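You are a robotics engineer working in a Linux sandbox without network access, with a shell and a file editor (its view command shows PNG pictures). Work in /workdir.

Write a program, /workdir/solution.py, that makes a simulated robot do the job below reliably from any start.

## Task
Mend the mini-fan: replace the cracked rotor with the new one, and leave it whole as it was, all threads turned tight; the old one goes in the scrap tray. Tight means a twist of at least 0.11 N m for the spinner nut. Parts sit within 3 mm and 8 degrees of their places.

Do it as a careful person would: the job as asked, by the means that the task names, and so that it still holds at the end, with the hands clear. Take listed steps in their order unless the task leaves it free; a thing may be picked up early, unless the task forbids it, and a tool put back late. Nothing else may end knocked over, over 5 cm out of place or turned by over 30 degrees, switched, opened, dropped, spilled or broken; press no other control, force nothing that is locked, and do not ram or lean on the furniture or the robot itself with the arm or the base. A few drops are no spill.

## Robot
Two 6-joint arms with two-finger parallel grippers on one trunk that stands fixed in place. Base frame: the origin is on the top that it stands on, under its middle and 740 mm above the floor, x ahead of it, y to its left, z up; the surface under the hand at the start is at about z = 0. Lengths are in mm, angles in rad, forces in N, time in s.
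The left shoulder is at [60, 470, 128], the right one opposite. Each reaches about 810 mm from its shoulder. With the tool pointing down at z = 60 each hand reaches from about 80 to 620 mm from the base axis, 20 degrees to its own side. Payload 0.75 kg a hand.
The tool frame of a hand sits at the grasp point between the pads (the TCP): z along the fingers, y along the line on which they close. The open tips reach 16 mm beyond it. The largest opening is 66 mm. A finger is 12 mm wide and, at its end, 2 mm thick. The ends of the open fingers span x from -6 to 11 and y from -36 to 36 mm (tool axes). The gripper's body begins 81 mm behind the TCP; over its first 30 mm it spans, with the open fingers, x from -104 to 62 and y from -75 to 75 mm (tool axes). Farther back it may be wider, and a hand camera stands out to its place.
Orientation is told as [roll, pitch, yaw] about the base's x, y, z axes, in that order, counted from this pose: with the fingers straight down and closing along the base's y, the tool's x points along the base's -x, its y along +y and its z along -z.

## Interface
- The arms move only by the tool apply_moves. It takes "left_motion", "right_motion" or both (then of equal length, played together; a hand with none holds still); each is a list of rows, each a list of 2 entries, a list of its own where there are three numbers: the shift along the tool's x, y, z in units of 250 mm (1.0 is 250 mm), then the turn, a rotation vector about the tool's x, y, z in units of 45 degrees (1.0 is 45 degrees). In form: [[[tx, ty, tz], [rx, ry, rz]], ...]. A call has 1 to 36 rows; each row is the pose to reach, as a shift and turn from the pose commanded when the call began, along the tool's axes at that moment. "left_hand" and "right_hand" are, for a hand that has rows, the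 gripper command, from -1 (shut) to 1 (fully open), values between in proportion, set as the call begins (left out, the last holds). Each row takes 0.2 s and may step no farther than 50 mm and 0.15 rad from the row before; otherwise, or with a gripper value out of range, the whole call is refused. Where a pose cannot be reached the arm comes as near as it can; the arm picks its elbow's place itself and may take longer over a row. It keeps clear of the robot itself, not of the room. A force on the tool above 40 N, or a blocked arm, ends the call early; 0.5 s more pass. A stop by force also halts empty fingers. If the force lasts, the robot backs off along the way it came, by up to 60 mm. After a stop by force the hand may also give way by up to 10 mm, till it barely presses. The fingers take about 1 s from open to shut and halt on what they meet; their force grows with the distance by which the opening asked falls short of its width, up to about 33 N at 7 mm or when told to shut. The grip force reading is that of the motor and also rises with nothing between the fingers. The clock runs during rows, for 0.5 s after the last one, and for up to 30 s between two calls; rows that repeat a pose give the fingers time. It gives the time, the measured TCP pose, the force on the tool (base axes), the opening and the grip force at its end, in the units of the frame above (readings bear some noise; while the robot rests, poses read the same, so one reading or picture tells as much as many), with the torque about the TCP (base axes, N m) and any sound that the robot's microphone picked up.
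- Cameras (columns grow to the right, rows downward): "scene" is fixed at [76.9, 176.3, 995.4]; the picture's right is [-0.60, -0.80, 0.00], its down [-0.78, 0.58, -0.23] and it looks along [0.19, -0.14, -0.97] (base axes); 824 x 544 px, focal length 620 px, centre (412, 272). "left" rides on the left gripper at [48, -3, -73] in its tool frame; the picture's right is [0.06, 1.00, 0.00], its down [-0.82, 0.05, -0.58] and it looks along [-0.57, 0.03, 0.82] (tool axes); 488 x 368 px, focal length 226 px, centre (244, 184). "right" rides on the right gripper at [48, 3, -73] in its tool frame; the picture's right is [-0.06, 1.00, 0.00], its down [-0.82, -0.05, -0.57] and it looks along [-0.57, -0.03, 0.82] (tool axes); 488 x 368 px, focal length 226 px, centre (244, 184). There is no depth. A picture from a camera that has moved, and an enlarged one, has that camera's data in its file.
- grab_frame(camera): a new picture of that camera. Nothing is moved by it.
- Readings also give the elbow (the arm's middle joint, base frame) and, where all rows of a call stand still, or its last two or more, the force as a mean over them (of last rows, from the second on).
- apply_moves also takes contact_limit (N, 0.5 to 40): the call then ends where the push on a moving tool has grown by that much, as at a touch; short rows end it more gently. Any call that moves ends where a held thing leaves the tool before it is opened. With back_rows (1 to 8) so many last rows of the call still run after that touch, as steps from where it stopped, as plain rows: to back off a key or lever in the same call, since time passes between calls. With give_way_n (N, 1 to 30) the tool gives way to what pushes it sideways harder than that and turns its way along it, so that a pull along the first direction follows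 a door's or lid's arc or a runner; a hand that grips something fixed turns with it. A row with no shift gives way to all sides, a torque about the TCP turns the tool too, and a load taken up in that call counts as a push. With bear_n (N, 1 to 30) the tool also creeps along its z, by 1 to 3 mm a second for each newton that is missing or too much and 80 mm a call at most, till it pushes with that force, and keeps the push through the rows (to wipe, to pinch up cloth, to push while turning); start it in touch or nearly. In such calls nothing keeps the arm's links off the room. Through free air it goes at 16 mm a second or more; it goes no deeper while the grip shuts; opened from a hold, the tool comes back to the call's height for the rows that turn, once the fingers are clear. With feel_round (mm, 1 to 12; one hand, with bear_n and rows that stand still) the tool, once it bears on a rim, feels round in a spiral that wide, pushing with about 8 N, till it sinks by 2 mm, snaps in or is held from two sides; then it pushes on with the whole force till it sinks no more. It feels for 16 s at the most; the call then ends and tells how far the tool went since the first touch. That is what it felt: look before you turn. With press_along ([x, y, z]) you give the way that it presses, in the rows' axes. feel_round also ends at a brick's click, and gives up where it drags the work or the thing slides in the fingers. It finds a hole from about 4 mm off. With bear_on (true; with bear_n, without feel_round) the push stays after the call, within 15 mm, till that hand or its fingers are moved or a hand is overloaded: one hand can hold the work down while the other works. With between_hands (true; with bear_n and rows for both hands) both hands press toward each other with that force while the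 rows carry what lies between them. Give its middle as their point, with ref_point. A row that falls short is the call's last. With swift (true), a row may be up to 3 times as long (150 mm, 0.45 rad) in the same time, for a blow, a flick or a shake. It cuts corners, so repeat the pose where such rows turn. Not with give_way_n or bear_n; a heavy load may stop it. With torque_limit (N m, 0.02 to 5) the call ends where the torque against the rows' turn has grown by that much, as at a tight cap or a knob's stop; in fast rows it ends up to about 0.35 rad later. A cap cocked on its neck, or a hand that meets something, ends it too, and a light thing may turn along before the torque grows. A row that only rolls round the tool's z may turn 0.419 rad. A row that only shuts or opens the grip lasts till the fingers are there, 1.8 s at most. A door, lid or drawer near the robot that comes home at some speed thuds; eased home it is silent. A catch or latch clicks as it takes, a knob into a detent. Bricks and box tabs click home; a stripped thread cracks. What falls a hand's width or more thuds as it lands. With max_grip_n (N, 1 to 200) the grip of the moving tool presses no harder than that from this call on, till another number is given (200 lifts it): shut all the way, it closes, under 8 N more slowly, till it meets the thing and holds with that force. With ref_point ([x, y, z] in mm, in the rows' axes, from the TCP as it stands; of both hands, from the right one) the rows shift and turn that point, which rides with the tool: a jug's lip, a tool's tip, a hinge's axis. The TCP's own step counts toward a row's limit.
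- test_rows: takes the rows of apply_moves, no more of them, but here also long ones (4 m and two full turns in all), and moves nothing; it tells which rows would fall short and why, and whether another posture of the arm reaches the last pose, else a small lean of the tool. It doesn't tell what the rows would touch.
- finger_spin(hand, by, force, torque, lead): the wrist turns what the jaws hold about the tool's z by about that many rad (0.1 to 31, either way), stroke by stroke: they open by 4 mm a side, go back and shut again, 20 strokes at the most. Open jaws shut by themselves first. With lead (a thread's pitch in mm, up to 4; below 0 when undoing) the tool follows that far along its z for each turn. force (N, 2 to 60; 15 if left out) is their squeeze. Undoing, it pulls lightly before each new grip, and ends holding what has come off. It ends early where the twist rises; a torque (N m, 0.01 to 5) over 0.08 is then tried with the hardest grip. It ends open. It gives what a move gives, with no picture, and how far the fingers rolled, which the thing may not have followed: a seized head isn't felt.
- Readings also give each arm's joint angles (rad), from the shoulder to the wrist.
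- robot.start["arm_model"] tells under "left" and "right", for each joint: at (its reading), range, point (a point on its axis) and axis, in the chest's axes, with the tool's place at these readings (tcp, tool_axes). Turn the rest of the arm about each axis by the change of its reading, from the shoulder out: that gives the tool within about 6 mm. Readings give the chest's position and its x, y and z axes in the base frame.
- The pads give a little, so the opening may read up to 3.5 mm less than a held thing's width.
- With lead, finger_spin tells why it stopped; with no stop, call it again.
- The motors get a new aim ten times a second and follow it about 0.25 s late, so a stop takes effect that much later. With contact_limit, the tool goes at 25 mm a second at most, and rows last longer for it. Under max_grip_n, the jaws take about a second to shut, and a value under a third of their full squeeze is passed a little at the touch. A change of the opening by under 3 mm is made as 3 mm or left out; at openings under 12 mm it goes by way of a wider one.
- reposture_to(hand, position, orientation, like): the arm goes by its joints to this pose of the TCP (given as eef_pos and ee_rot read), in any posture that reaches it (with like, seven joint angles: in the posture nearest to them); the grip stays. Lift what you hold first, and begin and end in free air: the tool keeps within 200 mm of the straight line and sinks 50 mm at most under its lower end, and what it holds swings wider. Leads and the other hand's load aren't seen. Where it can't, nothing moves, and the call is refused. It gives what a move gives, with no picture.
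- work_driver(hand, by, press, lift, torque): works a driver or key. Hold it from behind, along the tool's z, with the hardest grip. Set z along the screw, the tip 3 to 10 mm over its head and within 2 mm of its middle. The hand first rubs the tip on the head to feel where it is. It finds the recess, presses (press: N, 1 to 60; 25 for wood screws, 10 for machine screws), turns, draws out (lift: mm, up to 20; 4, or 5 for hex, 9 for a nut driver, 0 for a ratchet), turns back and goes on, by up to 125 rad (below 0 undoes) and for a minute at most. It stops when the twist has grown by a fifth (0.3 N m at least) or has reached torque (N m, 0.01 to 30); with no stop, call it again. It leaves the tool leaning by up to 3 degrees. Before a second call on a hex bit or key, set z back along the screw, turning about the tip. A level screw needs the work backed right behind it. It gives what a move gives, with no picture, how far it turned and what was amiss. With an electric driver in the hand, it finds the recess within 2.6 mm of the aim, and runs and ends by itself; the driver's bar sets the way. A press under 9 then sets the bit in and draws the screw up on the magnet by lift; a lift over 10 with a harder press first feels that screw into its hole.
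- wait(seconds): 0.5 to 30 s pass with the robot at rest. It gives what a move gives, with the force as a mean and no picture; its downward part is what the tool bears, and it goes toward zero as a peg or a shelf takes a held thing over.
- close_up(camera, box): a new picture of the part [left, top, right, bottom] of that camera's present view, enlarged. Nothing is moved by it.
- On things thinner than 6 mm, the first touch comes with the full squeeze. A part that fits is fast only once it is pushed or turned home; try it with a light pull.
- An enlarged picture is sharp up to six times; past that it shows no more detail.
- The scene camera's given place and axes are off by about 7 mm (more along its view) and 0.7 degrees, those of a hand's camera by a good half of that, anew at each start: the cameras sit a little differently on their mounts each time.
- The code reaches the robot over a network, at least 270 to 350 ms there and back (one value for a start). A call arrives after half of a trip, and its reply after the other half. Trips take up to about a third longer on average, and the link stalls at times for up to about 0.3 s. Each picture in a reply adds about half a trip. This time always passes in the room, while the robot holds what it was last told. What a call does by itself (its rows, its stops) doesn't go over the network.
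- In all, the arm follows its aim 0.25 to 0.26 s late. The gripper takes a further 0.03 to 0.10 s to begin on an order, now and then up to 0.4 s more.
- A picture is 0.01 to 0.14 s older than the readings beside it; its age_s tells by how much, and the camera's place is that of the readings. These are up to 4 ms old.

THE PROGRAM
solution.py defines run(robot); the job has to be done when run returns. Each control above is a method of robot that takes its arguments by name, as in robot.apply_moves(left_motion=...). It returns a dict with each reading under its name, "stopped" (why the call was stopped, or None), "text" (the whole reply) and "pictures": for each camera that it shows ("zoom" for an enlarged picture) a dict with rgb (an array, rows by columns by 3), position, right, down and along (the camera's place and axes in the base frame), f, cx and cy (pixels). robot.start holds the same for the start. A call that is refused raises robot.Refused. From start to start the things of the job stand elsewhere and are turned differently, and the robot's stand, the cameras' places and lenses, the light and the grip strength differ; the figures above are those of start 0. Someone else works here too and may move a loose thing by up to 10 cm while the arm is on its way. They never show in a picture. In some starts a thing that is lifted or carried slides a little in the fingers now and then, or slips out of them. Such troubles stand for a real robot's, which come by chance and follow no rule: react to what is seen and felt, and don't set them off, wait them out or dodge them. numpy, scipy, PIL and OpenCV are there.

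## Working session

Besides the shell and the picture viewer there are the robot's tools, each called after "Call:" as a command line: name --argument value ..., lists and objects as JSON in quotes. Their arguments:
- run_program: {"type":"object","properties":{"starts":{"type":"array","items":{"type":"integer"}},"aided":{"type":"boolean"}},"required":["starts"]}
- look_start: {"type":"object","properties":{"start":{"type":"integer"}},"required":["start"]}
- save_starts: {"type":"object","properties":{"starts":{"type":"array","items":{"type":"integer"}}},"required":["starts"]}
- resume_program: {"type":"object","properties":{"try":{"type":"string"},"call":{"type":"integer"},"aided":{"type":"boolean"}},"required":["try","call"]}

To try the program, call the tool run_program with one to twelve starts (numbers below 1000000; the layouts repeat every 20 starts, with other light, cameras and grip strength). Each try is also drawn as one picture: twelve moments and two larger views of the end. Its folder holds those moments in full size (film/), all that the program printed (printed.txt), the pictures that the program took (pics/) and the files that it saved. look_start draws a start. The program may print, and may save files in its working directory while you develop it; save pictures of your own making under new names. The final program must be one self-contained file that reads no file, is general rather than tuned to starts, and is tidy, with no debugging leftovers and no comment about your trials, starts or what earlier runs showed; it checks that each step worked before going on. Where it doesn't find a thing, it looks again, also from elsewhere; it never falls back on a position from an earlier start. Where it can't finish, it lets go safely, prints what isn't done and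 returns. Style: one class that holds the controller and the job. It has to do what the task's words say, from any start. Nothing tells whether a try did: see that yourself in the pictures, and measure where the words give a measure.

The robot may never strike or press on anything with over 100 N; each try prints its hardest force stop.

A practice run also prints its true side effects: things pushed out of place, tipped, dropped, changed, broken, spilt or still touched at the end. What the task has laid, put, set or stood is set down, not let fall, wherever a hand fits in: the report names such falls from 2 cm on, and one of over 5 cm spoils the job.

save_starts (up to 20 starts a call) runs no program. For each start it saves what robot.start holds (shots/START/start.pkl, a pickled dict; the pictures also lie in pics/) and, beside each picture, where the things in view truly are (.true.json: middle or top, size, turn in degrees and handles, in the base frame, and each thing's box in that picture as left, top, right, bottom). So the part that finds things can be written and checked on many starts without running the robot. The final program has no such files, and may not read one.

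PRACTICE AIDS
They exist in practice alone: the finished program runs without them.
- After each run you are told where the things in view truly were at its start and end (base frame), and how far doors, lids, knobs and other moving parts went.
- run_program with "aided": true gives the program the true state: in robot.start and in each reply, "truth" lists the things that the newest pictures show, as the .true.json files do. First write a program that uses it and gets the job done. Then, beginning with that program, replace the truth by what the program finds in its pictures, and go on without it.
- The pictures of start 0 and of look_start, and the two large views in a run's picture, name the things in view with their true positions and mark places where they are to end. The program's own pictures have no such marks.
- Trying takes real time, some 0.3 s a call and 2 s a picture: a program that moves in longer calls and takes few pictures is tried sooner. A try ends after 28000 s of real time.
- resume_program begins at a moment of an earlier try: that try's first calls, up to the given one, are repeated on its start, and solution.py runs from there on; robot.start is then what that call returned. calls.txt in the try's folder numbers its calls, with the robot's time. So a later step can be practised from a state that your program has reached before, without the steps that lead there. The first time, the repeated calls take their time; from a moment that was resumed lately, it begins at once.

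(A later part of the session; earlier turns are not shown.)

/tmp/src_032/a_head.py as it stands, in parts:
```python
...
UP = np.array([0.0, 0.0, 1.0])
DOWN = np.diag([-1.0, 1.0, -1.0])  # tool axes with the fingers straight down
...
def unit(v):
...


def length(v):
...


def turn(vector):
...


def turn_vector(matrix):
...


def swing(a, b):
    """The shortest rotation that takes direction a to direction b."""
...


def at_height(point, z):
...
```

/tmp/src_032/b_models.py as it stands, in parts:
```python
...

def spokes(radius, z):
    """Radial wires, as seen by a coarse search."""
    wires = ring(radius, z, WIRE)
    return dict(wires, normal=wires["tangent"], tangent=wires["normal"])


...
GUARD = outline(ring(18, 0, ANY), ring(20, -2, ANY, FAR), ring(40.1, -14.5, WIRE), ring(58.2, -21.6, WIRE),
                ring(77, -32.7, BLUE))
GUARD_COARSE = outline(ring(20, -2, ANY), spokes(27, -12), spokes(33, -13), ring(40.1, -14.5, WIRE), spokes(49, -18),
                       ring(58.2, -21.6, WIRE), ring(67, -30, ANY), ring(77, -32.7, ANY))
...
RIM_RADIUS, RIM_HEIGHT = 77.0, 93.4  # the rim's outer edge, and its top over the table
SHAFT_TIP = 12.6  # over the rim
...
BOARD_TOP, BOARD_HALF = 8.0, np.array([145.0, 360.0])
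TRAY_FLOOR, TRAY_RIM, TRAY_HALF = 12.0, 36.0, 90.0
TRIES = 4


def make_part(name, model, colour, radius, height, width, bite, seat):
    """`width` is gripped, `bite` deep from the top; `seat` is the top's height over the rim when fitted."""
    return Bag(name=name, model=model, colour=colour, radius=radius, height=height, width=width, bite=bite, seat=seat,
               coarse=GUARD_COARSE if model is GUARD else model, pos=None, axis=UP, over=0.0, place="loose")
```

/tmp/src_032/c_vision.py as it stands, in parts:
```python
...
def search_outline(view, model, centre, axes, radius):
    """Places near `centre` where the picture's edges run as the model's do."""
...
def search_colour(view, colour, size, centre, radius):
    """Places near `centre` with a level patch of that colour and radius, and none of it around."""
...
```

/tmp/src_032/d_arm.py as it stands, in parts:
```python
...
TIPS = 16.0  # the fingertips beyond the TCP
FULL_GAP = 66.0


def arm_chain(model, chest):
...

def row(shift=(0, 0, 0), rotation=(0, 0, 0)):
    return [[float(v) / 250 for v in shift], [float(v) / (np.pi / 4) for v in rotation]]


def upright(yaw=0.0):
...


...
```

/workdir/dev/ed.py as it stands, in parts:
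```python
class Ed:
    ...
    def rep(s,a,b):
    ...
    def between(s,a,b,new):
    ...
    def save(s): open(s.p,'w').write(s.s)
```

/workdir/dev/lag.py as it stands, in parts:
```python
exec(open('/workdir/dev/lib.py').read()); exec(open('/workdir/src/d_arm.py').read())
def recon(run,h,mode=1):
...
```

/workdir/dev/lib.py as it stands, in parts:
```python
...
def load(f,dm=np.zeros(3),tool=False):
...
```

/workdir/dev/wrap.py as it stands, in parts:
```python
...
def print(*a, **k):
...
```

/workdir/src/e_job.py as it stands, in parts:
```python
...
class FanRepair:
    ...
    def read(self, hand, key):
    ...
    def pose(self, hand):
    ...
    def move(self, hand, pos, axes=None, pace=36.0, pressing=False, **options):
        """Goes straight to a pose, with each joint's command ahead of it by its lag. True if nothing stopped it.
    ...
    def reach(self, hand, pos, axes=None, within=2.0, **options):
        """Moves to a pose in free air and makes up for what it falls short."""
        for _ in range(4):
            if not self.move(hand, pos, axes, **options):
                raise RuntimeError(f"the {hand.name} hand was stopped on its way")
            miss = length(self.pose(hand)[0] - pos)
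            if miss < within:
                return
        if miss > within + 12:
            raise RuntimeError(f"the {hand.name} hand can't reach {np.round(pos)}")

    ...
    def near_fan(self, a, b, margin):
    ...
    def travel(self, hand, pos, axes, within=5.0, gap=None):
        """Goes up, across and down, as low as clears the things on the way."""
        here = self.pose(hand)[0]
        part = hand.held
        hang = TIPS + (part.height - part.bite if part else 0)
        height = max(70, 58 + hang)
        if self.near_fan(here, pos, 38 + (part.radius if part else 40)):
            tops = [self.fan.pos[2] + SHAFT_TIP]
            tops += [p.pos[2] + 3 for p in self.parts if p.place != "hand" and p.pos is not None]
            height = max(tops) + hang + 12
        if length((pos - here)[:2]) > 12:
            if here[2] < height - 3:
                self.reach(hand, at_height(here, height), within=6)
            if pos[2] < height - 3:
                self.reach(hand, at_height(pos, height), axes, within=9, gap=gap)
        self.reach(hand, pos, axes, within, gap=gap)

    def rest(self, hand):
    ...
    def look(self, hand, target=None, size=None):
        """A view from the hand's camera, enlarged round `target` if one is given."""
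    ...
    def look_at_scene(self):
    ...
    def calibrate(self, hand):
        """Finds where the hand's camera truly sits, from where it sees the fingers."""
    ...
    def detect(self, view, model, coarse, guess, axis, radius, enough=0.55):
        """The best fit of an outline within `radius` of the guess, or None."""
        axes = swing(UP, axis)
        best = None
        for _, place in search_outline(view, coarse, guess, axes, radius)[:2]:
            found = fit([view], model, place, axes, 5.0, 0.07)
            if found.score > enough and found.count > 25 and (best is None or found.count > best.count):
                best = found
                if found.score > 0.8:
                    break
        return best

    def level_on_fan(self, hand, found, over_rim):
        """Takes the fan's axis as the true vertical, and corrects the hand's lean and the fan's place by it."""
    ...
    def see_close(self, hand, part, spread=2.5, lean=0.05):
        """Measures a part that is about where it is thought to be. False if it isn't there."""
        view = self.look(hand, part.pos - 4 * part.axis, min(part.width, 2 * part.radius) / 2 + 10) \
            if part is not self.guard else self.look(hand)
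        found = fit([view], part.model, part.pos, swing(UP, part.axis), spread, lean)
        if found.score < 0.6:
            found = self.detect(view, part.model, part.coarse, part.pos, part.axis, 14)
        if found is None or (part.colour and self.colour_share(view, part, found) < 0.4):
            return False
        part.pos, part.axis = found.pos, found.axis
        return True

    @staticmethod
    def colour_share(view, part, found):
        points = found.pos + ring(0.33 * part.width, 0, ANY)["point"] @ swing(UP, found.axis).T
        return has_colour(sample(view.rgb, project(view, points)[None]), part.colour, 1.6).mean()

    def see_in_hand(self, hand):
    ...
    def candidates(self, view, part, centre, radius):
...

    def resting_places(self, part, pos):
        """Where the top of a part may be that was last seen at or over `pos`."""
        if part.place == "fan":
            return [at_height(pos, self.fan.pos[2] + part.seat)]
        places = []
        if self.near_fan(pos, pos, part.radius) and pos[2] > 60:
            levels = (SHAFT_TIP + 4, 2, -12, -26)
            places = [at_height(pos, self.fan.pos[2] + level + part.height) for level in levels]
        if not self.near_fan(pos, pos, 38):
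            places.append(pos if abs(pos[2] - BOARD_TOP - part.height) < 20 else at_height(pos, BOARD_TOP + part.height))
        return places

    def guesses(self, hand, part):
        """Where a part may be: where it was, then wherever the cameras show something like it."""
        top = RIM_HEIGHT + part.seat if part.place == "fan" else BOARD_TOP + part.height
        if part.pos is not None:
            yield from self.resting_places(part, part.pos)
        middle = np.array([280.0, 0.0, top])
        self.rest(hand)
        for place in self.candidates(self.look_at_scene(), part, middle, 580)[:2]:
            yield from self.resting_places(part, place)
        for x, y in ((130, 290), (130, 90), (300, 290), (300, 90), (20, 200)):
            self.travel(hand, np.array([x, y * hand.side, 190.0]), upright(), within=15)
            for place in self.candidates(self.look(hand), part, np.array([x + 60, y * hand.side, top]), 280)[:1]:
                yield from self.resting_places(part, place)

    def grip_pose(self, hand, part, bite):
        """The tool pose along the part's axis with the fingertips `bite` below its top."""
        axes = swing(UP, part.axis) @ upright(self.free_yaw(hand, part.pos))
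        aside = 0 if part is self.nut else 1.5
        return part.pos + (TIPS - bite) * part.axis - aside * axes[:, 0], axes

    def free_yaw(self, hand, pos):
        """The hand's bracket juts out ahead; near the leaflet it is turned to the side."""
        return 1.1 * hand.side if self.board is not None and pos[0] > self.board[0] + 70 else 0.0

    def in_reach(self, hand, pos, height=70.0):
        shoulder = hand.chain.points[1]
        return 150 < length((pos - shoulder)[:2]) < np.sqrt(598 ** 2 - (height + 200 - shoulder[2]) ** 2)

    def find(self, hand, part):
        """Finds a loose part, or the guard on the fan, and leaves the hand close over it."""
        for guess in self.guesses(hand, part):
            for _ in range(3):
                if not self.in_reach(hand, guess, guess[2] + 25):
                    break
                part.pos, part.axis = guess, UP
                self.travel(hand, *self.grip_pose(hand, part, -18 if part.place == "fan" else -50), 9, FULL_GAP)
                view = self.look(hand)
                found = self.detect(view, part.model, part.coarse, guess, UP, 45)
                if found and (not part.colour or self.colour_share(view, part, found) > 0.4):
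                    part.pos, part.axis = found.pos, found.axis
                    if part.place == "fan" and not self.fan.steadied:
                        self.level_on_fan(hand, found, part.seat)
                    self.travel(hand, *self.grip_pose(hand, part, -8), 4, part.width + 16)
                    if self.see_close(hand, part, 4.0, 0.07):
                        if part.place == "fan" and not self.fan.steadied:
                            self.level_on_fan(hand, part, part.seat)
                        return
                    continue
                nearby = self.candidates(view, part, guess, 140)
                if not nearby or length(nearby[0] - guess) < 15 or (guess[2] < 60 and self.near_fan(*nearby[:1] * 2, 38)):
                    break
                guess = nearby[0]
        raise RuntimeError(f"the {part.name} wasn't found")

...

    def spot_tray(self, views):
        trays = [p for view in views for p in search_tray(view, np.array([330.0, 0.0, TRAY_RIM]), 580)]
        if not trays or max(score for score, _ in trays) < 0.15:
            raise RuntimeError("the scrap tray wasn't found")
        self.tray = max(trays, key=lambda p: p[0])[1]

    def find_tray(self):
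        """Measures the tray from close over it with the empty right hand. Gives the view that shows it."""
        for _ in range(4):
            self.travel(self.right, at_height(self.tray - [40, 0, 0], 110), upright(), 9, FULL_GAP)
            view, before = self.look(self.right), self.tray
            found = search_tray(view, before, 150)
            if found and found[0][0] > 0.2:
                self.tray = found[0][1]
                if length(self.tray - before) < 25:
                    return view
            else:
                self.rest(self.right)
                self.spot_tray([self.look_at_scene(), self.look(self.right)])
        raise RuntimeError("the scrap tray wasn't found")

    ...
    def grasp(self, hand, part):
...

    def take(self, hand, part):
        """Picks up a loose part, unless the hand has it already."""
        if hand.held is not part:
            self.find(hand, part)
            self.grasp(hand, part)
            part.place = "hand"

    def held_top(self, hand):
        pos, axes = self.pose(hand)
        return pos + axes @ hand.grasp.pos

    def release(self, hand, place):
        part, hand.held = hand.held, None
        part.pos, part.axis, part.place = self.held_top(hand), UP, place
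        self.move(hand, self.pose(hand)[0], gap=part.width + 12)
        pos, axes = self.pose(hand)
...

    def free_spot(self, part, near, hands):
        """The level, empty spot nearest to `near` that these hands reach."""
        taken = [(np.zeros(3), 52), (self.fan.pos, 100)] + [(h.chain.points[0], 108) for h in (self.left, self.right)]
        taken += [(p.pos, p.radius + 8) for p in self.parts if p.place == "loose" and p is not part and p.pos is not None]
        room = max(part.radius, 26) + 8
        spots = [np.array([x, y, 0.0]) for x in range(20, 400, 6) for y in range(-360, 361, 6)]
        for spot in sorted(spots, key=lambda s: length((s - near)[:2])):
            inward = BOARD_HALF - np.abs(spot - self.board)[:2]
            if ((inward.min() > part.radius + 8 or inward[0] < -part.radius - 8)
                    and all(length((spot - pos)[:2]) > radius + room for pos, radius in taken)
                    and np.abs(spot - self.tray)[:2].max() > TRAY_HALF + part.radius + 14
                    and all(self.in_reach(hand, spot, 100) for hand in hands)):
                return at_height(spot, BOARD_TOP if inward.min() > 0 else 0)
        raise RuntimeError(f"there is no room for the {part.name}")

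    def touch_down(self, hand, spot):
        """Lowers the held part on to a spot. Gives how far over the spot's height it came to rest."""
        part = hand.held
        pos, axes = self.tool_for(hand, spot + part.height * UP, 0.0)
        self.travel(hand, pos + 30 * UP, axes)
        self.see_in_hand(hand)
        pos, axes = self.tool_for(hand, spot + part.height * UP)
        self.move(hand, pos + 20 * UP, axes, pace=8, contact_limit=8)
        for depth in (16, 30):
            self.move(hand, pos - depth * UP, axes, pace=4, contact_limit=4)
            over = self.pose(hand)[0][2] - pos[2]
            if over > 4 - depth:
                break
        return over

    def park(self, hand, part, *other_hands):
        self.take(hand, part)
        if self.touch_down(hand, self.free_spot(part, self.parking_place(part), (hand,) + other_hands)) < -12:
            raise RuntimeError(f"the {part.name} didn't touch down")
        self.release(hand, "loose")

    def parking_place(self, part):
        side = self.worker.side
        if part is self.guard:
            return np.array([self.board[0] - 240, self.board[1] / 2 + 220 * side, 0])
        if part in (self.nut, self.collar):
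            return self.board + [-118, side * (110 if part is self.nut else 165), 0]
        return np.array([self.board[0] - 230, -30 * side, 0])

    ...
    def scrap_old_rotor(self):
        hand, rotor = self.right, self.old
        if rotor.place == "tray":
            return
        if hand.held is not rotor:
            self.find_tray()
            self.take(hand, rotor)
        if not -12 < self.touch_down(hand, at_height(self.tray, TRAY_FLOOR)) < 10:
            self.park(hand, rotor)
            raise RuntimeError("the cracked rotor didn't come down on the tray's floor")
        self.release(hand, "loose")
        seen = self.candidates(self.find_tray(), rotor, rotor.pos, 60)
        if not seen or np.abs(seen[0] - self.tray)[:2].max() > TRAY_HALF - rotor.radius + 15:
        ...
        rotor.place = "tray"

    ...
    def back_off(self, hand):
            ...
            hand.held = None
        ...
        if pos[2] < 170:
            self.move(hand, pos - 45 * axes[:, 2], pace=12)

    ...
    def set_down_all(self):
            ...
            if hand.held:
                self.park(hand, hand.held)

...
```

```bash
cd /workdir && for d in runs/03*; do [ -f $d/log.txt ] || cp $d/printed.txt $d/log.txt; done; dev/l.sh 032_start29 169 192 'new|mini'; python3 - <<'E'
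import pickle,numpy as np
np.set_printoptions(precision=2,suppress=True,linewidth=200)
D=pickle.load(open('/workdir/runs/032_start29/dbg.pkl','rb'))
for n,c,k,r in D['log']:
    if 170<=n<=190 and c=='apply_moves': print(n,r['right_joint angles'],r['right_eef_pos'],r['right_elbow'],len(k.get('right_motion',[])), [a for a in r if 'joints allow' in a or 'short' in a], r['text'][-300:].replace('\n',' | ') if 'allow' in r['text'] else '')
E
```

```text
170 r move<reach<travel p=[ 265.4 -280.5 133.8] e=[-0.3 0.1 -0.4] q6=0.72 F=[ 0.3 0.3 -2.9] Mz=-0.02 gap=65.7
171 r move<reach<travel p=[ 80.5 100.5 124.9] e=[-0.5 -0.6 -9.3] q6=1.53 F=[-0.3 -1.5 0.9] Mz=0.03 gap=65.7
172 r move<reach<travel p=[ 81.5 102. 126.5] e=[ 0.5 0.9 -7.7] q6=1.53 F=[0.6 7.7 1.2] Mz=0.05 gap=65.7
173 r move<reach<travel p=[ 81.2 101.6 90.3] e=[ 0.2 0.5 -1.4] q6=1.52 F=[0.7 9.9 1.1] Mz=-0.02 gap=65.7
 T new[86,107,12]y-46t0 mini-fan[305,-9,57]y-92t0
 fit#174 HUB s=0.84/179 pos=[ 81. 103.8 25.2] d=[ 0.4 -0.1 -0.5] ax=[2.6 1.5] tool=[-0.3 2.3 64.8] lean=[-2.5 1.4]
175 r move<reach<travel p=[ 82.3 104.2 54.3] e=[-1.3 -0.2 5.2] q6=1.50 F=[0.4 0.7 1.3] Mz=0.04 gap=53.7
176 r move<reach<travel p=[ 83.2 105. 48.6] e=[-0.4 0.6 -0.5] q6=1.50 F=[-0.4 -2.8 0.2] Mz=-0.01 gap=53.7
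 fit#177 HUB s=0.82/174 pos=[ 82.1 104.6 24.5] d=[ 1. 0.8 -0.7] ax=[0.5 0.7] tool=[ 0.1 -0.2 23.8] lean=[ 2. -0.8]
178 r move<straddle<grasp p=[ 84.2 103.9 30.3] e=[ 0.6 -0.8 -2.7] q6=1.52 F=[-0.4 8.4 0.6] Mz=0.01 gap=53.7
179 r move<straddle<grasp p=[ 84.2 104. 30.4] e=[ 0.6 -0.7 -2.6] q6=1.52 F=[-0.2 1.9 -1.4] Mz=0.0 gap=53.7
180 r move<straddle<grasp p=[ 82.5 104.6 34.5] e=[-1.1 -0.1 1.5] q6=1.51 F=[0.6 7.7 0.2] Mz=0.02 gap=53.7
181 r set_gap<shut_on<grasp p=[ 81.2 105.5 36.9] q6=1.51 F=[0.4 4.2 0.1] Mz=-0.01 gap=36.7
182 r move<reach<travel p=[ 80.8 92.7 159.2] e=[ -0.4 -12.8 8.5] q6=1.52 F=[ 0.3 -4.6 -1.8] Mz=0.0 gap=36.7
183 r move<reach<travel p=[ 81.5 98.2 134.7] e=[ 0.3 -7.3 -16. ] q6=1.52 F=[-0.5 8.2 1.4] Mz=-0.02 gap=36.7
184 r move<reach<travel p=[ 80.4 95.6 151.4] e=[-0.8 -9.9 0.7] q6=1.53 F=[0.7 6. 0.5] Mz=0.0 gap=36.7
!!!! apply_moves was refused: row 4 steps farther than a row can; nothing moved @ fit_new_rotor:1100 slide_on:1088 enter_shaft:985 line_up:963 travel:536 reach:507 move:489 send:454 call:1280 call:429
fit_new_rotor: apply_moves was refused: row 4 steps farther than a row can; nothing moved
186 r move<back_off<recover p=[ 79.2 77.7 203.8] e=[ -1.8 -17.8 7.4] q6=1.52 F=[0.1 6. 0.4] Mz=-0.05 gap=36.7
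187 l set_gap<ease_hold<recover p=[308.4 82.7 78.8] q6=-2.24 F=[-1.6 2.2 0.3] Mz=0.12 gap=30.4
188 l set_gap<ease_hold<recover p=[308.5 82.8 78.8] q6=-2.24 F=[-1.7 5.3 1.4] Mz=-0.12 gap=21.4
==== fit_new_rotor from call 188 t=361.6
189 r move<reach<travel p=[304. -9.3 162.5] e=[0.8 0.1 7.9] q6=1.07 F=[-3.4 -6.6 -1.9] Mz=-0.01 gap=36.7
190 r move<reach<travel p=[303.5 -9.1 153. ] e=[ 0.3 0.3 -1.6] q6=1.08 F=[-2.9 -5. -1.4] Mz=0.0 gap=36.7
 T new[307,-7,130]y-47t0 mini-fan[305,-9,57]y-92t0
 fit#191 HUB s=0.82/149 pos=[303.3 -9.2 141.9] d=[-1.1 -0.1 1.3] ax=[0.4 0. ] tool=[-0.2 -0.1 10.9] lean=[-0. 0.1]
 fit#192 RIM s=0.47/78 pos=[304.4 -9.1 93.8] d=[0.2 0.2 0.2] ax=[ 0.4 -0.3] tool=[-1.4 -0.3 59. ] lean=[-0. -0.1]
170 [0.73, -0.209, 0.0, 2.122, 0.024, 1.225, 0.721] [265.4, -280.5, 133.8] [56.9, -472.8, 433.9] 3 ["right joints allow a turn about the tool's z of"] _gap: 65.7 | right_grasp_force: 0.1 | right_joint angles: [0.73, -0.209, 0.0, 2.122, 0.024, 1.225, 0.721] | right_elbow: [56.9, -472.8, 433.9] | right joints allow a turn about the tool's z of: [2.269, -3.665] | chest position: [-0.1, 0.0, 128.1] | chest axes: [[1.0, 0.0, 0.0], [0.0, 1.0, 0.0], [0.0, 0.0, 1.0]]
171 [1.532, 0.967, 0.0, 0.351, 0.009, 1.826, 1.532] [80.5, 100.5, 124.9] [70.9, -189.0, 249.2] 21 ["right joints allow a turn about the tool's z of"] _gap: 65.7 | right_grasp_force: 0.0 | right_joint angles: [1.532, 0.967, 0.0, 0.351, 0.009, 1.826, 1.532] | right_elbow: [70.9, -189.0, 249.2] | right joints allow a turn about the tool's z of: [1.396, -4.538] | chest position: [-0.1, 0.0, 128.1] | chest axes: [[1.0, 0.0, 0.0], [0.0, 1.0, 0.0], [0.0, 0.0, 1.0]]
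172 [1.527, 0.962, 0.0, 0.354, 0.019, 1.815, 1.534] [81.5, 102.0, 126.5] [72.0, -190.1, 251.1] 3 ["right joints allow a turn about the tool's z of"] _gap: 65.7 | right_grasp_force: 0.0 | right_joint angles: [1.527, 0.962, 0.0, 0.354, 0.019, 1.815, 1.534] | right_elbow: [72.0, -190.1, 251.1] | right joints allow a turn about the tool's z of: [1.396, -4.538] | chest position: [-0.1, 0.0, 128.1] | chest axes: [[1.0, 0.0, 0.0], [0.0, 1.0, 0.0], [0.0, 0.0, 1.0]]
173 [1.527, 0.88, 0.0, 0.635, 0.021, 1.611, 1.522] [81.2, 101.6, 90.3] [72.0, -201.0, 273.1] 5 ["right joints allow a turn about the tool's z of"] r_gap: 65.7 | right_grasp_force: 0.1 | right_joint angles: [1.527, 0.88, 0.0, 0.635, 0.021, 1.611, 1.522] | right_elbow: [72.0, -201.0, 273.1] | right joints allow a turn about the tool's z of: [1.396, -4.538] | chest position: [-0.1, 0.0, 128.1] | chest axes: [[1.0, 0.0, 0.0], [0.0, 1.0, 0.0], [0.0, 0.0, 1.0]]
175 [1.51, 0.927, 0.0, 0.668, 0.063, 1.553, 1.504] [82.3, 104.2, 54.3] [77.0, -195.0, 260.9] 4 ["right joints allow a turn about the tool's z of"] r_gap: 53.7 | right_grasp_force: 0.1 | right_joint angles: [1.51, 0.927, 0.0, 0.668, 0.063, 1.553, 1.504] | right_elbow: [77.0, -195.0, 260.9] | right joints allow a turn about the tool's z of: [1.571, -4.538] | chest position: [-0.1, 0.0, 128.1] | chest axes: [[1.0, 0.0, 0.0], [0.0, 1.0, 0.0], [0.0, 0.0, 1.0]]
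176 [1.508, 0.942, 0.0, 0.656, 0.063, 1.555, 1.503] [83.2, 105.0, 48.6] [76.9, -193.0, 256.1] 3 ["right joints allow a turn about the tool's z of"] _gap: 53.7 | right_grasp_force: 0.2 | right_joint angles: [1.508, 0.942, 0.0, 0.656, 0.063, 1.555, 1.503] | right_elbow: [76.9, -193.0, 256.1] | right joints allow a turn about the tool's z of: [1.396, -4.538] | chest position: [-0.1, 0.0, 128.1] | chest axes: [[1.0, 0.0, 0.0], [0.0, 1.0, 0.0], [0.0, 0.0, 1.0]]
178 [1.52, 0.934, 0.0, 0.731, 0.026, 1.478, 1.522] [84.2, 103.9, 30.3] [73.9, -193.9, 258.7] 5 ["right joints allow a turn about the tool's z of"] r_gap: 53.7 | right_grasp_force: 0.0 | right_joint angles: [1.52, 0.934, 0.0, 0.731, 0.026, 1.478, 1.522] | right_elbow: [73.9, -193.9, 258.7] | right joints allow a turn about the tool's z of: [1.396, -4.538] | chest position: [-0.1, 0.0, 128.1] | chest axes: [[1.0, 0.0, 0.0], [0.0, 1.0, 0.0], [0.0, 0.0, 1.0]]
179 [1.522, 0.93, 0.0, 0.74, 0.021, 1.473, 1.518] [84.2, 104.0, 30.4] [74.1, -194.1, 260.1] 3 ["right joints allow a turn about the tool's z of"] er_gap: 53.7 | right_grasp_force: 0.0 | right_joint angles: [1.522, 0.93, 0.0, 0.74, 0.021, 1.473, 1.518] | right_elbow: [74.1, -194.1, 260.1] | right joints allow a turn about the tool's z of: [1.396, -4.538] | chest position: [-0.1, 0.0, 128.1] | chest axes: [[1.0, 0.0, 0.0], [0.0, 1.0, 0.0], [0.0, 0.0, 1.0]]
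180 [1.524, 0.927, 0.0, 0.731, 0.023, 1.48, 1.513] [82.5, 104.6, 34.5] [72.9, -195.0, 259.9] 3 ["right joints allow a turn about the tool's z of"] r_gap: 53.7 | right_grasp_force: 0.0 | right_joint angles: [1.524, 0.927, 0.0, 0.731, 0.023, 1.48, 1.513] | right_elbow: [72.9, -195.0, 259.9] | right joints allow a turn about the tool's z of: [1.396, -4.538] | chest position: [-0.1, 0.0, 128.1] | chest axes: [[1.0, 0.0, 0.0], [0.0, 1.0, 0.0], [0.0, 0.0, 1.0]]
181 [1.524, 0.925, 0.0, 0.728, 0.03, 1.482, 1.513] [81.2, 105.5, 36.9] [72.9, -195.1, 260.9] 1 ["right joints allow a turn about the tool's z of"] _gap: 36.7 | right_grasp_force: 33.0 | right_joint angles: [1.524, 0.925, 0.0, 0.728, 0.03, 1.482, 1.513] | right_elbow: [72.9, -195.1, 260.9] | right joints allow a turn about the tool's z of: [1.396, -4.538] | chest position: [-0.1, 0.0, 128.1] | chest axes: [[1.0, 0.0, 0.0], [0.0, 1.0, 0.0], [0.0, 0.0, 1.0]]
182 [1.524, 0.902, 0.0, 0.358, 0.03, 1.857, 1.525] [80.8, 92.7, 159.2] [73.0, -198.1, 266.8] 7 ["right joints allow a turn about the tool's z of"] _gap: 36.7 | right_grasp_force: 32.7 | right_joint angles: [1.524, 0.902, 0.0, 0.358, 0.03, 1.857, 1.525] | right_elbow: [73.0, -198.1, 266.8] | right joints allow a turn about the tool's z of: [1.396, -4.538] | chest position: [-0.1, 0.0, 128.1] | chest axes: [[1.0, 0.0, 0.0], [0.0, 1.0, 0.0], [0.0, 0.0, 1.0]]
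183 [1.524, 0.942, 0.0, 0.365, 0.028, 1.827, 1.525] [81.5, 98.2, 134.7] [73.1, -192.8, 255.9] 5 ["right joints allow a turn about the tool's z of"] gap: 36.7 | right_grasp_force: 33.3 | right_joint angles: [1.524, 0.942, 0.0, 0.365, 0.028, 1.827, 1.525] | right_elbow: [73.1, -192.8, 255.9] | right joints allow a turn about the tool's z of: [1.396, -4.538] | chest position: [-0.1, 0.0, 128.1] | chest axes: [[1.0, 0.0, 0.0], [0.0, 1.0, 0.0], [0.0, 0.0, 1.0]]
184 [1.524, 0.934, 0.0, 0.325, 0.033, 1.864, 1.527] [80.4, 95.6, 151.4] [72.9, -194.2, 258.9] 5 ["right joints allow a turn about the tool's z of"] gap: 36.7 | right_grasp_force: 32.7 | right_joint angles: [1.524, 0.934, 0.0, 0.325, 0.033, 1.864, 1.527] | right_elbow: [72.9, -194.2, 258.9] | right joints allow a turn about the tool's z of: [1.396, -4.538] | chest position: [-0.1, 0.0, 128.1] | chest axes: [[1.0, 0.0, 0.0], [0.0, 1.0, 0.0], [0.0, 0.0, 1.0]]
186 [1.525, 0.803, 0.0, 0.396, 0.031, 1.885, 1.52] [79.2, 77.7, 203.8] [72.1, -212.7, 293.9] 8 ["right joints allow a turn about the tool's z of"] _gap: 36.7 | right_grasp_force: 32.6 | right_joint angles: [1.525, 0.803, 0.0, 0.396, 0.031, 1.885, 1.52] | right_elbow: [72.1, -212.7, 293.9] | right joints allow a turn about the tool's z of: [1.396, -4.538] | chest position: [-0.1, 0.0, 128.1] | chest axes: [[1.0, 0.0, 0.0], [0.0, 1.0, 0.0], [0.0, 0.0, 1.0]]
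187 [1.525, 0.801, 0.0, 0.396, 0.031, 1.885, 1.52] [79.2, 77.5, 204.1] [72.1, -212.7, 293.9] 0 ["left joints allow a turn about the tool's z of"] r_gap: 36.7 | right_grasp_force: 33.1 | right_joint angles: [1.525, 0.801, 0.0, 0.396, 0.031, 1.885, 1.52] | right_elbow: [72.1, -212.7, 293.9] | left joints allow a turn about the tool's z of: [0.698, -5.236] | chest position: [-0.1, 0.0, 128.1] | chest axes: [[1.0, 0.0, 0.0], [0.0, 1.0, 0.0], [0.0, 0.0, 1.0]]
188 [1.524, 0.801, 0.0, 0.396, 0.031, 1.885, 1.52] [79.5, 77.3, 204.2] [71.9, -214.1, 294.0] 0 ["left joints allow a turn about the tool's z of"] r_gap: 36.7 | right_grasp_force: 32.7 | right_joint angles: [1.524, 0.801, 0.0, 0.396, 0.031, 1.885, 1.52] | right_elbow: [71.9, -214.1, 294.0] | left joints allow a turn about the tool's z of: [0.698, -5.236] | chest position: [-0.1, 0.0, 128.1] | chest axes: [[1.0, 0.0, 0.0], [0.0, 1.0, 0.0], [0.0, 0.0, 1.0]]
189 [1.07, 0.592, 0.0, 0.92, 0.035, 1.606, 1.068] [304.0, -9.3, 162.5] [164.1, -279.8, 343.9] 13 ["right joints allow a turn about the tool's z of"] r_gap: 36.7 | right_grasp_force: 32.6 | right_joint angles: [1.07, 0.592, 0.0, 0.92, 0.035, 1.606, 1.068] | right_elbow: [164.1, -279.8, 343.9] | right joints allow a turn about the tool's z of: [1.92, -4.014] | chest position: [-0.1, 0.0, 128.1] | chest axes: [[1.0, 0.0, 0.0], [0.0, 1.0, 0.0], [0.0, 0.0, 1.0]]
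190 [1.073, 0.607, 0.0, 0.922, 0.031, 1.606, 1.08] [303.5, -9.1, 153.0] [165.0, -277.0, 340.1] 3 ["right joints allow a turn about the tool's z of"] _gap: 36.7 | right_grasp_force: 32.9 | right_joint angles: [1.073, 0.607, 0.0, 0.922, 0.031, 1.606, 1.08] | right_elbow: [165.0, -277.0, 340.1] | right joints allow a turn about the tool's z of: [1.92, -4.014] | chest position: [-0.1, 0.0, 128.1] | chest axes: [[1.0, 0.0, 0.0], [0.0, 1.0, 0.0], [0.0, 0.0, 1.0]]
```

```bash
cd /workdir && cat dev/ed.py && python3 - <<'E'
exec(open('/workdir/dev/lib.py').read())
for s in range(20):
    o=f'{s}'
    seen={}
    for c in ('scene','left','right'):
        T=json.load(open(f'/workdir/shots/{s}/pics/000_{c}.true.json')); T=T['things'] if isinstance(T,dict) else T
        for x in T:
            if 'centre' in x: seen[x['name']]=x
    f=np.array(seen['mini-fan']['centre'])
    o+=f' fan{f[:2]} y{seen["mini-fan"]["yaw"]:.0f}'
    for n in seen:
        if n in('leaflet','new rotor','scrap tray','brown project board'): o+=f' | {n[:7]} {np.array(seen[n]["centre"])-[f[0],f[1],0]} {seen[n]["size"] if s==0 else ""}'
    o+=' '+str([(n,seen[n]['centre']) for n in seen if n not in('leaflet','new rotor','scrap tray','brown project board','mini-fan','cracked rotor','fan guard') and 'nut' not in n and 'collar' not in n])
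    print(o)
E
```

```text
class Ed:
    def __init__(s,f): s.p='/workdir/src/'+f; s.s=open(s.p).read()
    def rep(s,a,b):
        assert s.s.count(a)==1,(a,s.s.count(a)); s.s=s.s.replace(a,b); s.save()
    def between(s,a,b,new):
        assert s.s.count(a)==1,(a,s.s.count(a)); i=s.s.index(a); j=s.s.index(b,i+1) if b else len(s.s); s.s=s.s[:i]+new+s.s[j:]; s.save()
    def save(s): open(s.p,'w').write(s.s)
0 fan[355.  90.] y-90 | new rot [-47. 188.  20.] [126.0, 121.0, 24.0] | scrap t [   0. -265.   22.] [180.0, 180.0, 28.0] | brown p [  0. -10.  11.] [760.0, 290.0, 22.0] | leaflet [260. -10. 133.] [420.0, 193.0, 265.0] []
1 fan[355.  40.] y-90 | new rot [ 27. 265.  20.]  | brown p [  0. -10.  11.]  | scrap t [   0. -265.   22.]  | leaflet [260. -10. 133.]  []
2 fan[355.  40.] y-90 | new rot [-46. 208.  20.]  | scrap t [   0. -265.   22.]  | brown p [  0. -10.  11.]  | leaflet [264. -23. 133.]  []
3 fan[355.  40.] y-90 | new rot [ 44. 234.  20.]  | scrap t [   0. -265.   22.]  | brown p [  0. -10.  11.]  | leaflet [260. -10. 133.]  []
4 fan[355. -10.] y-90 | new rot [ 45. 221.  20.]  | scrap t [   0. -265.   22.]  | brown p [  0. -10.  11.]  | leaflet [260. -10. 133.]  []
5 fan[305.  40.] y-90 | new rot [-31. 228.  20.]  | brown p [  0. -10.  11.]  | scrap t [   0. -265.   22.]  | leaflet [263. -24. 133.]  []
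6 fan[305. -10.] y-90 | new rot [ 30. 229.  20.]  | scrap t [   0. -265.   22.]  | brown p [  0. -10.  11.]  | leaflet [259.  -1. 133.]  []
7 fan[355. 140.] y-90 | new rot [-35. 183.  20.]  | brown p [  0. -10.  11.]  | leaflet [260. -10. 133.]  | scrap t [   0. -265.   22.]  [('teal t-shirt', [358.0, 723.0, 44.0])]
8 fan[355.  40.] y-90 | new rot [  3. 225.  20.]  | scrap t [   0. -265.   22.]  | brown p [  0. -10.  11.]  | leaflet [260. -10. 133.]  []
9 fan[305. -10.] y-90 | new rot [ 29. 259.  20.]  | scrap t [   0. -265.   22.]  | brown p [  0. -10.  11.]  | leaflet [262. -27. 133.]  []
10 fan[355.  40.] y-90 | new rot [-47. 223.  20.]  | scrap t [   0. -265.   22.]  | brown p [  0. -10.  11.]  | leaflet [261. -11. 133.]  []
11 fan[355. -10.] y-90 | new rot [-24. 196.  20.]  | brown p [  0. -10.  11.]  | scrap t [   0. -265.   22.]  | leaflet [267.  13. 133.]  []
12 fan[355.  40.] y-90 | new rot [ 23. 217.  20.]  | brown p [  0. -10.  11.]  | scrap t [   0. -265.   22.]  | leaflet [265. -11. 133.]  []
13 fan[355.  40.] y-90 | new rot [  5. 229.  20.]  | brown p [  0. -10.  11.]  | scrap t [   0. -265.   22.]  | leaflet [263.   7. 133.]  []
14 fan[355.  40.] y-90 | new rot [  7. 230.  20.]  | brown p [  0. -10.  11.]  | scrap t [   0. -265.   22.]  | leaflet [260. -10. 133.]  []
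15 fan[355.  40.] y-90 | new rot [-32. 191.  20.]  | scrap t [   0. -265.   22.]  | brown p [  0. -10.  11.]  | leaflet [267.  -8. 133.]  [('teal t-shirt', [357.0, 623.0, 44.0])]
16 fan[355. -60.] y-90 | new rot [  8. 293.  20.]  | brown p [  0. -10.  11.]  | scrap t [   0. -265.   22.]  | leaflet [267. -16. 133.]  []
17 fan[355.  40.] y-90 | new rot [ -8. 169.  20.]  | scrap t [   0. -265.   22.]  | brown p [  0. -10.  11.]  | leaflet [260. -10. 133.]  []
18 fan[355. 140.] y-90 | new rot [156. 299.  18.]  | scrap t [   0. -265.   22.]  | brown p [  0. -10.  11.]  | leaflet [260. -10. 133.]  []
19 fan[355.  40.] y-90 | new rot [-15. 226.  20.]  | brown p [  0. -10.  11.]  | scrap t [   0. -265.   22.]  | leaflet [262.   6. 133.]  []
```

```bash
cd /workdir
python3 - <<'E'
exec(open('/workdir/dev/ed.py').read())
b=Ed('b_models.py')
b.rep('''def spokes(radius, z):''','''def hand_shape(gap):
    """Points on the fingers, the camera and the gripper's body, in tool axes."""
    half = gap / 2
    sections = [(16, -3, 9, half, half + 3), (-10, -13, 14, half, half + 14), (-37, -22, 20, half, half + 26),
                (-60, -31, 65, 0, half + 40), (-81, -104, 62, 0, 75)]
    return np.array([(x, side * y, z) for z, x_low, x_high, y_low, y_high in sections for side in (1, -1)
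                     for x in np.linspace(x_low, x_high, 7) for y in np.linspace(y_low, y_high, 4)])


def spokes(radius, z):''')
b.rep('''TRIES = 4
''','''LEAFLET_FOOT, LEAFLET_SLOPE, LEAFLET_HALF = 160.0, 0.72, 240.0  # it stands behind the fan and leans back
ROUND, SQUARE = 2, np.inf  # the norms that measure a footprint
LOOKOUTS = ((260, 190), (130, 90), (130, 290), (320, 340), (20, 200))  # for the left hand; mirrored for the right
TRIES = 4
''')
b.rep('''               coarse=GUARD_COARSE if model is GUARD else model, pos=None, axis=UP, over=0.0, place="loose")''',
'''               coarse=GUARD_COARSE if model is GUARD else model, pos=None, axis=UP, over=0.0, place="loose",
               approach=DOWN)''')
d=Ed('d_arm.py')
d.rep('''FULL_GAP = 66.0
''','''FULL_GAP = 66.0
WRIST, STRETCH = 200.0, 598.0  # the wrist's middle behind the TCP, and how far from the shoulder it can go
''')
d.rep('''def row(shift''','''def drawn_in(chain, pos, axes):
    """The place itself, or the nearest one at its height that the arm reaches with the tool turned so."""
    wrist = pos - WRIST * axes[:, 2] - chain.points[1]
    excess = length(wrist[:2]) - np.sqrt(max(STRETCH ** 2 - wrist[2] ** 2, 0))
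    return pos - max(excess, 0) * unit(at_height(wrist, 0))


def in_reach(chain, pos, axes):
    outward = at_height(pos - chain.points[1], 0)
    return length(outward) > 150 and unit(outward) @ axes[:, 0] < 0.8 and length(drawn_in(chain, pos, axes) - pos) == 0


def row(shift''')
e=Ed('e_job.py')
e.rep('''        """Moves to a pose in free air and makes up for what it falls short."""
''','''        """Moves to a pose in free air, or as near as the arm's length allows, and makes up for what it falls short."""
        pos = drawn_in(hand.chain, pos, self.pose(hand)[1] if axes is None else axes)
''')
e.rep('''        here = self.pose(hand)[0]
        part = hand.held
''','''        here, here_axes = self.pose(hand)
        part = hand.held
''')
e.rep('''        if length((pos - here)[:2]) > 12:''','''        if length((pos - here)[:2]) > 12 or length(turn_vector(axes @ here_axes.T)) > 0.2:''')
e.rep('''search_outline(view, coarse, guess, axes, radius)[:2]:''','''search_outline(view, coarse, guess, axes, radius)[:3]:''')
e.between('    def resting_places(self, part, pos):','    def spot_tray(self, views):','''    def resting_places(self, part, pos):
        """Where the top of a part may be that was last seen at or over `pos`."""
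        if part.place == "fan":
            return [at_height(pos, self.fan.pos[2] + part.seat)]
        if abs(pos[2] - BOARD_TOP - part.height) < 20:
            return [pos]
        levels = (SHAFT_TIP + 4, 2, -12, -26) if self.near_fan(pos, pos, part.radius) else ()
        heights = [self.fan.pos[2] + level for level in levels] + [BOARD_TOP]
        return [at_height(pos, height + part.height) for height in heights]

    def overlook(self, hand, lookout):
        """A view from high over the table, after which the hand gets out of the way."""
        self.travel(hand, np.array([lookout[0], lookout[1] * hand.side, 230.0]), upright(), within=15)
        view = self.look(hand)
        self.rest(hand)
        return view

    def guesses(self, hand, part):
        """Where a part may be: where it was, then wherever the cameras show something like it."""
        top = RIM_HEIGHT + part.seat if part.place == "fan" else BOARD_TOP + part.height
        if part.pos is not None:
            yield from self.resting_places(part, part.pos)
        self.rest(hand)
        yield from self.candidates(self.look_at_scene(), part, np.array([280.0, 0.0, top]), 580)[:3]
        for lookout in LOOKOUTS:
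            view = self.overlook(hand, lookout)
            yield from self.candidates(view, part, at_height(view.tool + [60, 0, 0], top), 300)[:2]

    def grip_pose(self, part, bite):
        """The tool pose with the fingertips about `bite` below the part's top."""
        axes = swing(UP, part.axis) @ (DOWN if part.place == "fan" else part.approach)
        aside = 0 if part is self.nut else 1.5
        tips = part.pos - part.bite * part.axis + (bite - part.bite) * axes[:, 2]
        return tips - TIPS * axes[:, 2] - aside * axes[:, 0], axes

    def clearances(self, points, part):
        """How far each point is from each thing that stands round a part; below zero it is inside."""
        things = [(50 * UP, 52, ROUND), (1000 * UP, 30, ROUND), (self.tray, TRAY_HALF, SQUARE),
                  (self.fan.pos + 2 * UP, RIM_RADIUS, ROUND), (self.fan.pos + SHAFT_TIP * UP, 4, ROUND)]
        things += [(self.fan.pos + [0, 80 * side, -10], 16, ROUND) for side in (1, -1)]
        things += [(at_height(hand.chain.points[0], 130), 108, ROUND) for hand in (self.left, self.right)]
        things += [(at_height(self.board + [LEAFLET_FOOT + LEAFLET_SLOPE * z + LEAFLET_HALF, 0, 0], z + 55),
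                    LEAFLET_HALF, SQUARE) for z in range(0, 270, 55)]
        things += [(p.pos, p.radius, ROUND) for p in self.parts
                   if p is not part and p.place != "hand" and p.pos is not None]
        return np.array([np.maximum(np.linalg.norm((points - top)[:, :2], norm, axis=1) - size, points[:, 2] - top[2])
                         for top, size, norm in things])

    def room_for_hand(self, part, bite, gap):
        pos, axes = self.grip_pose(part, bite)
        return self.clearances(pos + hand_shape(gap) @ axes.T, part).min(1)

    def plan_grip(self, hand, part):
        """Turns the coming grip, and slants it if need be, to reach the part and keep clear. False if no way does."""
        if part.place == "fan":
            return in_reach(hand.chain, *self.grip_pose(part, -8))
        plans = []
        for slant in (0.0, 0.25, 0.42):
            for yaw in np.linspace(-1.5, 1.5, 11):
                part.approach = upright(yaw) @ turn([0, -slant, 0])
                above = self.room_for_hand(part, -50, FULL_GAP)
                if above.min() > 3 and in_reach(hand.chain, *self.grip_pose(part, -20)):
                    room = np.minimum(above, self.room_for_hand(part, part.bite, part.width + 16))
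                    plans.append((np.maximum(10 - room, 0).sum() + abs(yaw) + 10 * np.sqrt(slant), part.approach))
        if plans:
            part.approach = min(plans, key=lambda plan: plan[0])[1]
        return bool(plans)

    def find(self, hand, part):
        """Finds a loose part, or the guard on the fan, and leaves the hand close over it."""
        for guess in self.guesses(hand, part):
            nearby = [guess]
            for _ in range(4):
                for place in nearby:
                    part.pos, part.axis = place, UP
                    if self.plan_grip(hand, part):
                        break
                else:
                    break
                self.travel(hand, *self.grip_pose(part, -18 if part.place == "fan" else -50), 9, FULL_GAP)
                view = self.look(hand)
                found = self.detect(view, part.model, part.coarse, place, UP, 45)
                if found is None or self.colour_share(view, part, found) < 0.4:
                    nearby = [p for p in self.candidates(view, part, place, 140) if length(p - place) > 15]
                    continue
                nearby = [found.pos]
                if length((found.pos - place)[:2]) < 25 and self.close_in(hand, part, found):
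                    return
        raise RuntimeError(f"the {part.name} wasn't found")

    def close_in(self, hand, part, found):
        """Goes down to just over a part that was seen from higher up, and measures it there."""
        fan_loose = part.place == "fan" and not self.fan.steadied
        part.pos, part.axis = found.pos, found.axis
        if fan_loose:
            self.level_on_fan(hand, found, part.seat)
        if not self.plan_grip(hand, part):
            return False
        self.travel(hand, *self.grip_pose(part, -8), 4, part.width + 16)
        if not self.see_close(hand, part, 4.0, 0.07):
            return False
        if fan_loose:
            self.level_on_fan(hand, part, part.seat)
        return True

    def survey(self):
        """Finds the fan, the new rotor and the tray, and gives each hand its role."""
        for hand in (self.left, self.right):
            self.calibrate(hand)
        middle = np.array([330.0, 0.0, RIM_HEIGHT + self.guard.seat])
        views = [self.look_at_scene()]
        for lookout in LOOKOUTS:
            views += [self.overlook(hand, lookout) for hand in (self.left, self.right)]
            guards = [self.detect(view, GUARD, GUARD_COARSE, middle, UP, 280, 0.45) for view in views[-2:]]
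            guards = [guard for guard in guards if guard and guard.count > 120]
            if guards:
                break
        else:
            raise RuntimeError("the fan wasn't found")
        self.guard.pos = max(guards, key=lambda guard: guard.count).pos
        self.fan.pos = at_height(self.guard.pos, RIM_HEIGHT)
        self.worker, self.helper = (self.left, self.right) if self.fan.pos[1] > 15 else (self.right, self.left)
        self.find(self.worker, self.guard)
        self.board = self.fan.pos.copy()
        in_scene = search_outline(views[0], GUARD_COARSE, self.guard.pos, np.eye(3), 40)
        if in_scene and in_scene[0][0] > 0.22:
            self.scene_error += in_scene[0][1] - self.guard.pos
            views[0].position -= in_scene[0][1] - self.guard.pos
        self.spot_tray(views)
        rotors = [(score, at_height(place, BOARD_TOP + self.new.height)) for view in views
                  for score, place in search_colour(view, "blue", self.new.radius, at_height(middle, 22), 580)
                  if self.clearances(place[None], self.new).min() > 30]
        if rotors:
            self.new.pos = max(rotors, key=lambda rotor: rotor[0])[1]

''')
e.rep('''                self.rest(self.right)
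                self.spot_tray([self.look_at_scene(), self.look(self.right)])
''','''                self.spot_tray([self.overlook(self.right, lookout), self.look_at_scene()])
''')
e.rep('''        for _ in range(4):
            self.travel(self.right, at_height(self.tray - [40, 0, 0], 110)''','''        for lookout in LOOKOUTS:
            self.travel(self.right, at_height(self.tray - [40, 0, 0], 110)''')
e.rep('''        if found is None or (part.colour and self.colour_share(view, part, found) < 0.4):''','''        if found is None or self.colour_share(view, part, found) < 0.4:''')
e.rep('''    def colour_share(view, part, found):
''','''    def colour_share(view, part, found):
        if part.colour is None:
            return 1.0
''')
e.between('    def take(self, hand, part):','    def held_top','''    def take(self, hand, part):
        """Picks up a loose part. One that is held at a slant is set down in the open and taken again."""
        for _ in range(TRIES):
            if hand.held is not part:
                self.find(hand, part)
                self.grasp(hand, part)
                part.place = "hand"
                pos, axes = self.pose(hand)
                self.reach(hand, pos - 50 * axes[:, 2], within=12)
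            if hand.grasp.axis[2] < -np.cos(0.2):
                return
            self.set_down(hand)
        raise RuntimeError(f"the {part.name} can't be taken straight")

''')
e.between('    def free_spot(self, part, near, hands):','    def touch_down','''    def free_spot(self, part, near, hands):
        """The level, empty spot nearest to `near` that these hands reach; one hand alone gets some reach to spare."""
        spots = np.array([(x, y, 0.0) for x in range(20, 400, 4) for y in range(-360, 361, 4)])
        inward = BOARD_HALF - np.abs(spots - self.board)[:, :2]
        on_board, before_board = inward.min(1) > part.radius + 8, inward[:, 0] < -part.radius - 8
        spots[on_board, 2] = BOARD_TOP
        spots = spots[(on_board | before_board) & (self.clearances(spots, part).min(0) > max(part.radius + 9, 42))]
        height = 140 if len(hands) == 1 else 65
        for spot in sorted(spots, key=lambda s: length((s - near)[:2])):
            if all(in_reach(hand.chain, at_height(spot, height), DOWN) for hand in hands):
                return spot
        raise RuntimeError(f"there is no room for the {part.name}")

''')
e.between('    def park(self, hand, part, *other_hands):','    def parking_place','''    def set_down(self, hand, *other_hands):
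        part = hand.held
        if self.touch_down(hand, self.free_spot(part, self.parking_place(part), (hand,) + other_hands)) < -12:
            raise RuntimeError(f"the {part.name} didn't touch down")
        self.release(hand, "loose")

    def park(self, hand, part, *other_hands):
        self.take(hand, part)
        self.set_down(hand, *other_hands)

''')
e.rep('''            self.park(hand, rotor)
            raise''','''            self.set_down(hand)
            raise''')
e.rep('''                self.park(hand, hand.held)''','''                self.set_down(hand)''')
e.rep('''            self.move(hand, pos - 45 * axes[:, 2], pace=12)''','''            self.reach(hand, pos - 45 * axes[:, 2], pace=12, within=20)''')
e.s=e.s.replace('self.grip_pose(hand, ','self.grip_pose('); e.save()
E
grep -n "grip_pose\|in_reach\|free_yaw" src/e_job.py; python3 dev/build.py; awk 'length>120' src/*.py
```

```text
308:    def grip_pose(self, part, bite):
329:        pos, axes = self.grip_pose(part, bite)
335:            return in_reach(hand.chain, *self.grip_pose(part, -8))
341:                if above.min() > 3 and in_reach(hand.chain, *self.grip_pose(part, -20)):
359:                self.travel(hand, *self.grip_pose(part, -18 if part.place == "fan" else -50), 9, FULL_GAP)
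378:        self.travel(hand, *self.grip_pose(part, -8), 4, part.width + 16)
439:        pos, axes = self.grip_pose(part, bite)
498:            if all(in_reach(hand.chain, at_height(spot, height), DOWN) for hand in hands):
837:        self.reach(hand, *self.grip_pose(guard, -5), within=3, gap=0)
838:        self.move(hand, *self.grip_pose(guard, 2), pace=4, pressing=True)
            return [place for score, place in search_outline(view, part.coarse, centre, np.eye(3), radius) if score > 0.12]
        """Takes the nut afresh and turns it as far as the wrist goes. Gives the mm that it has gone along its thread."""
```

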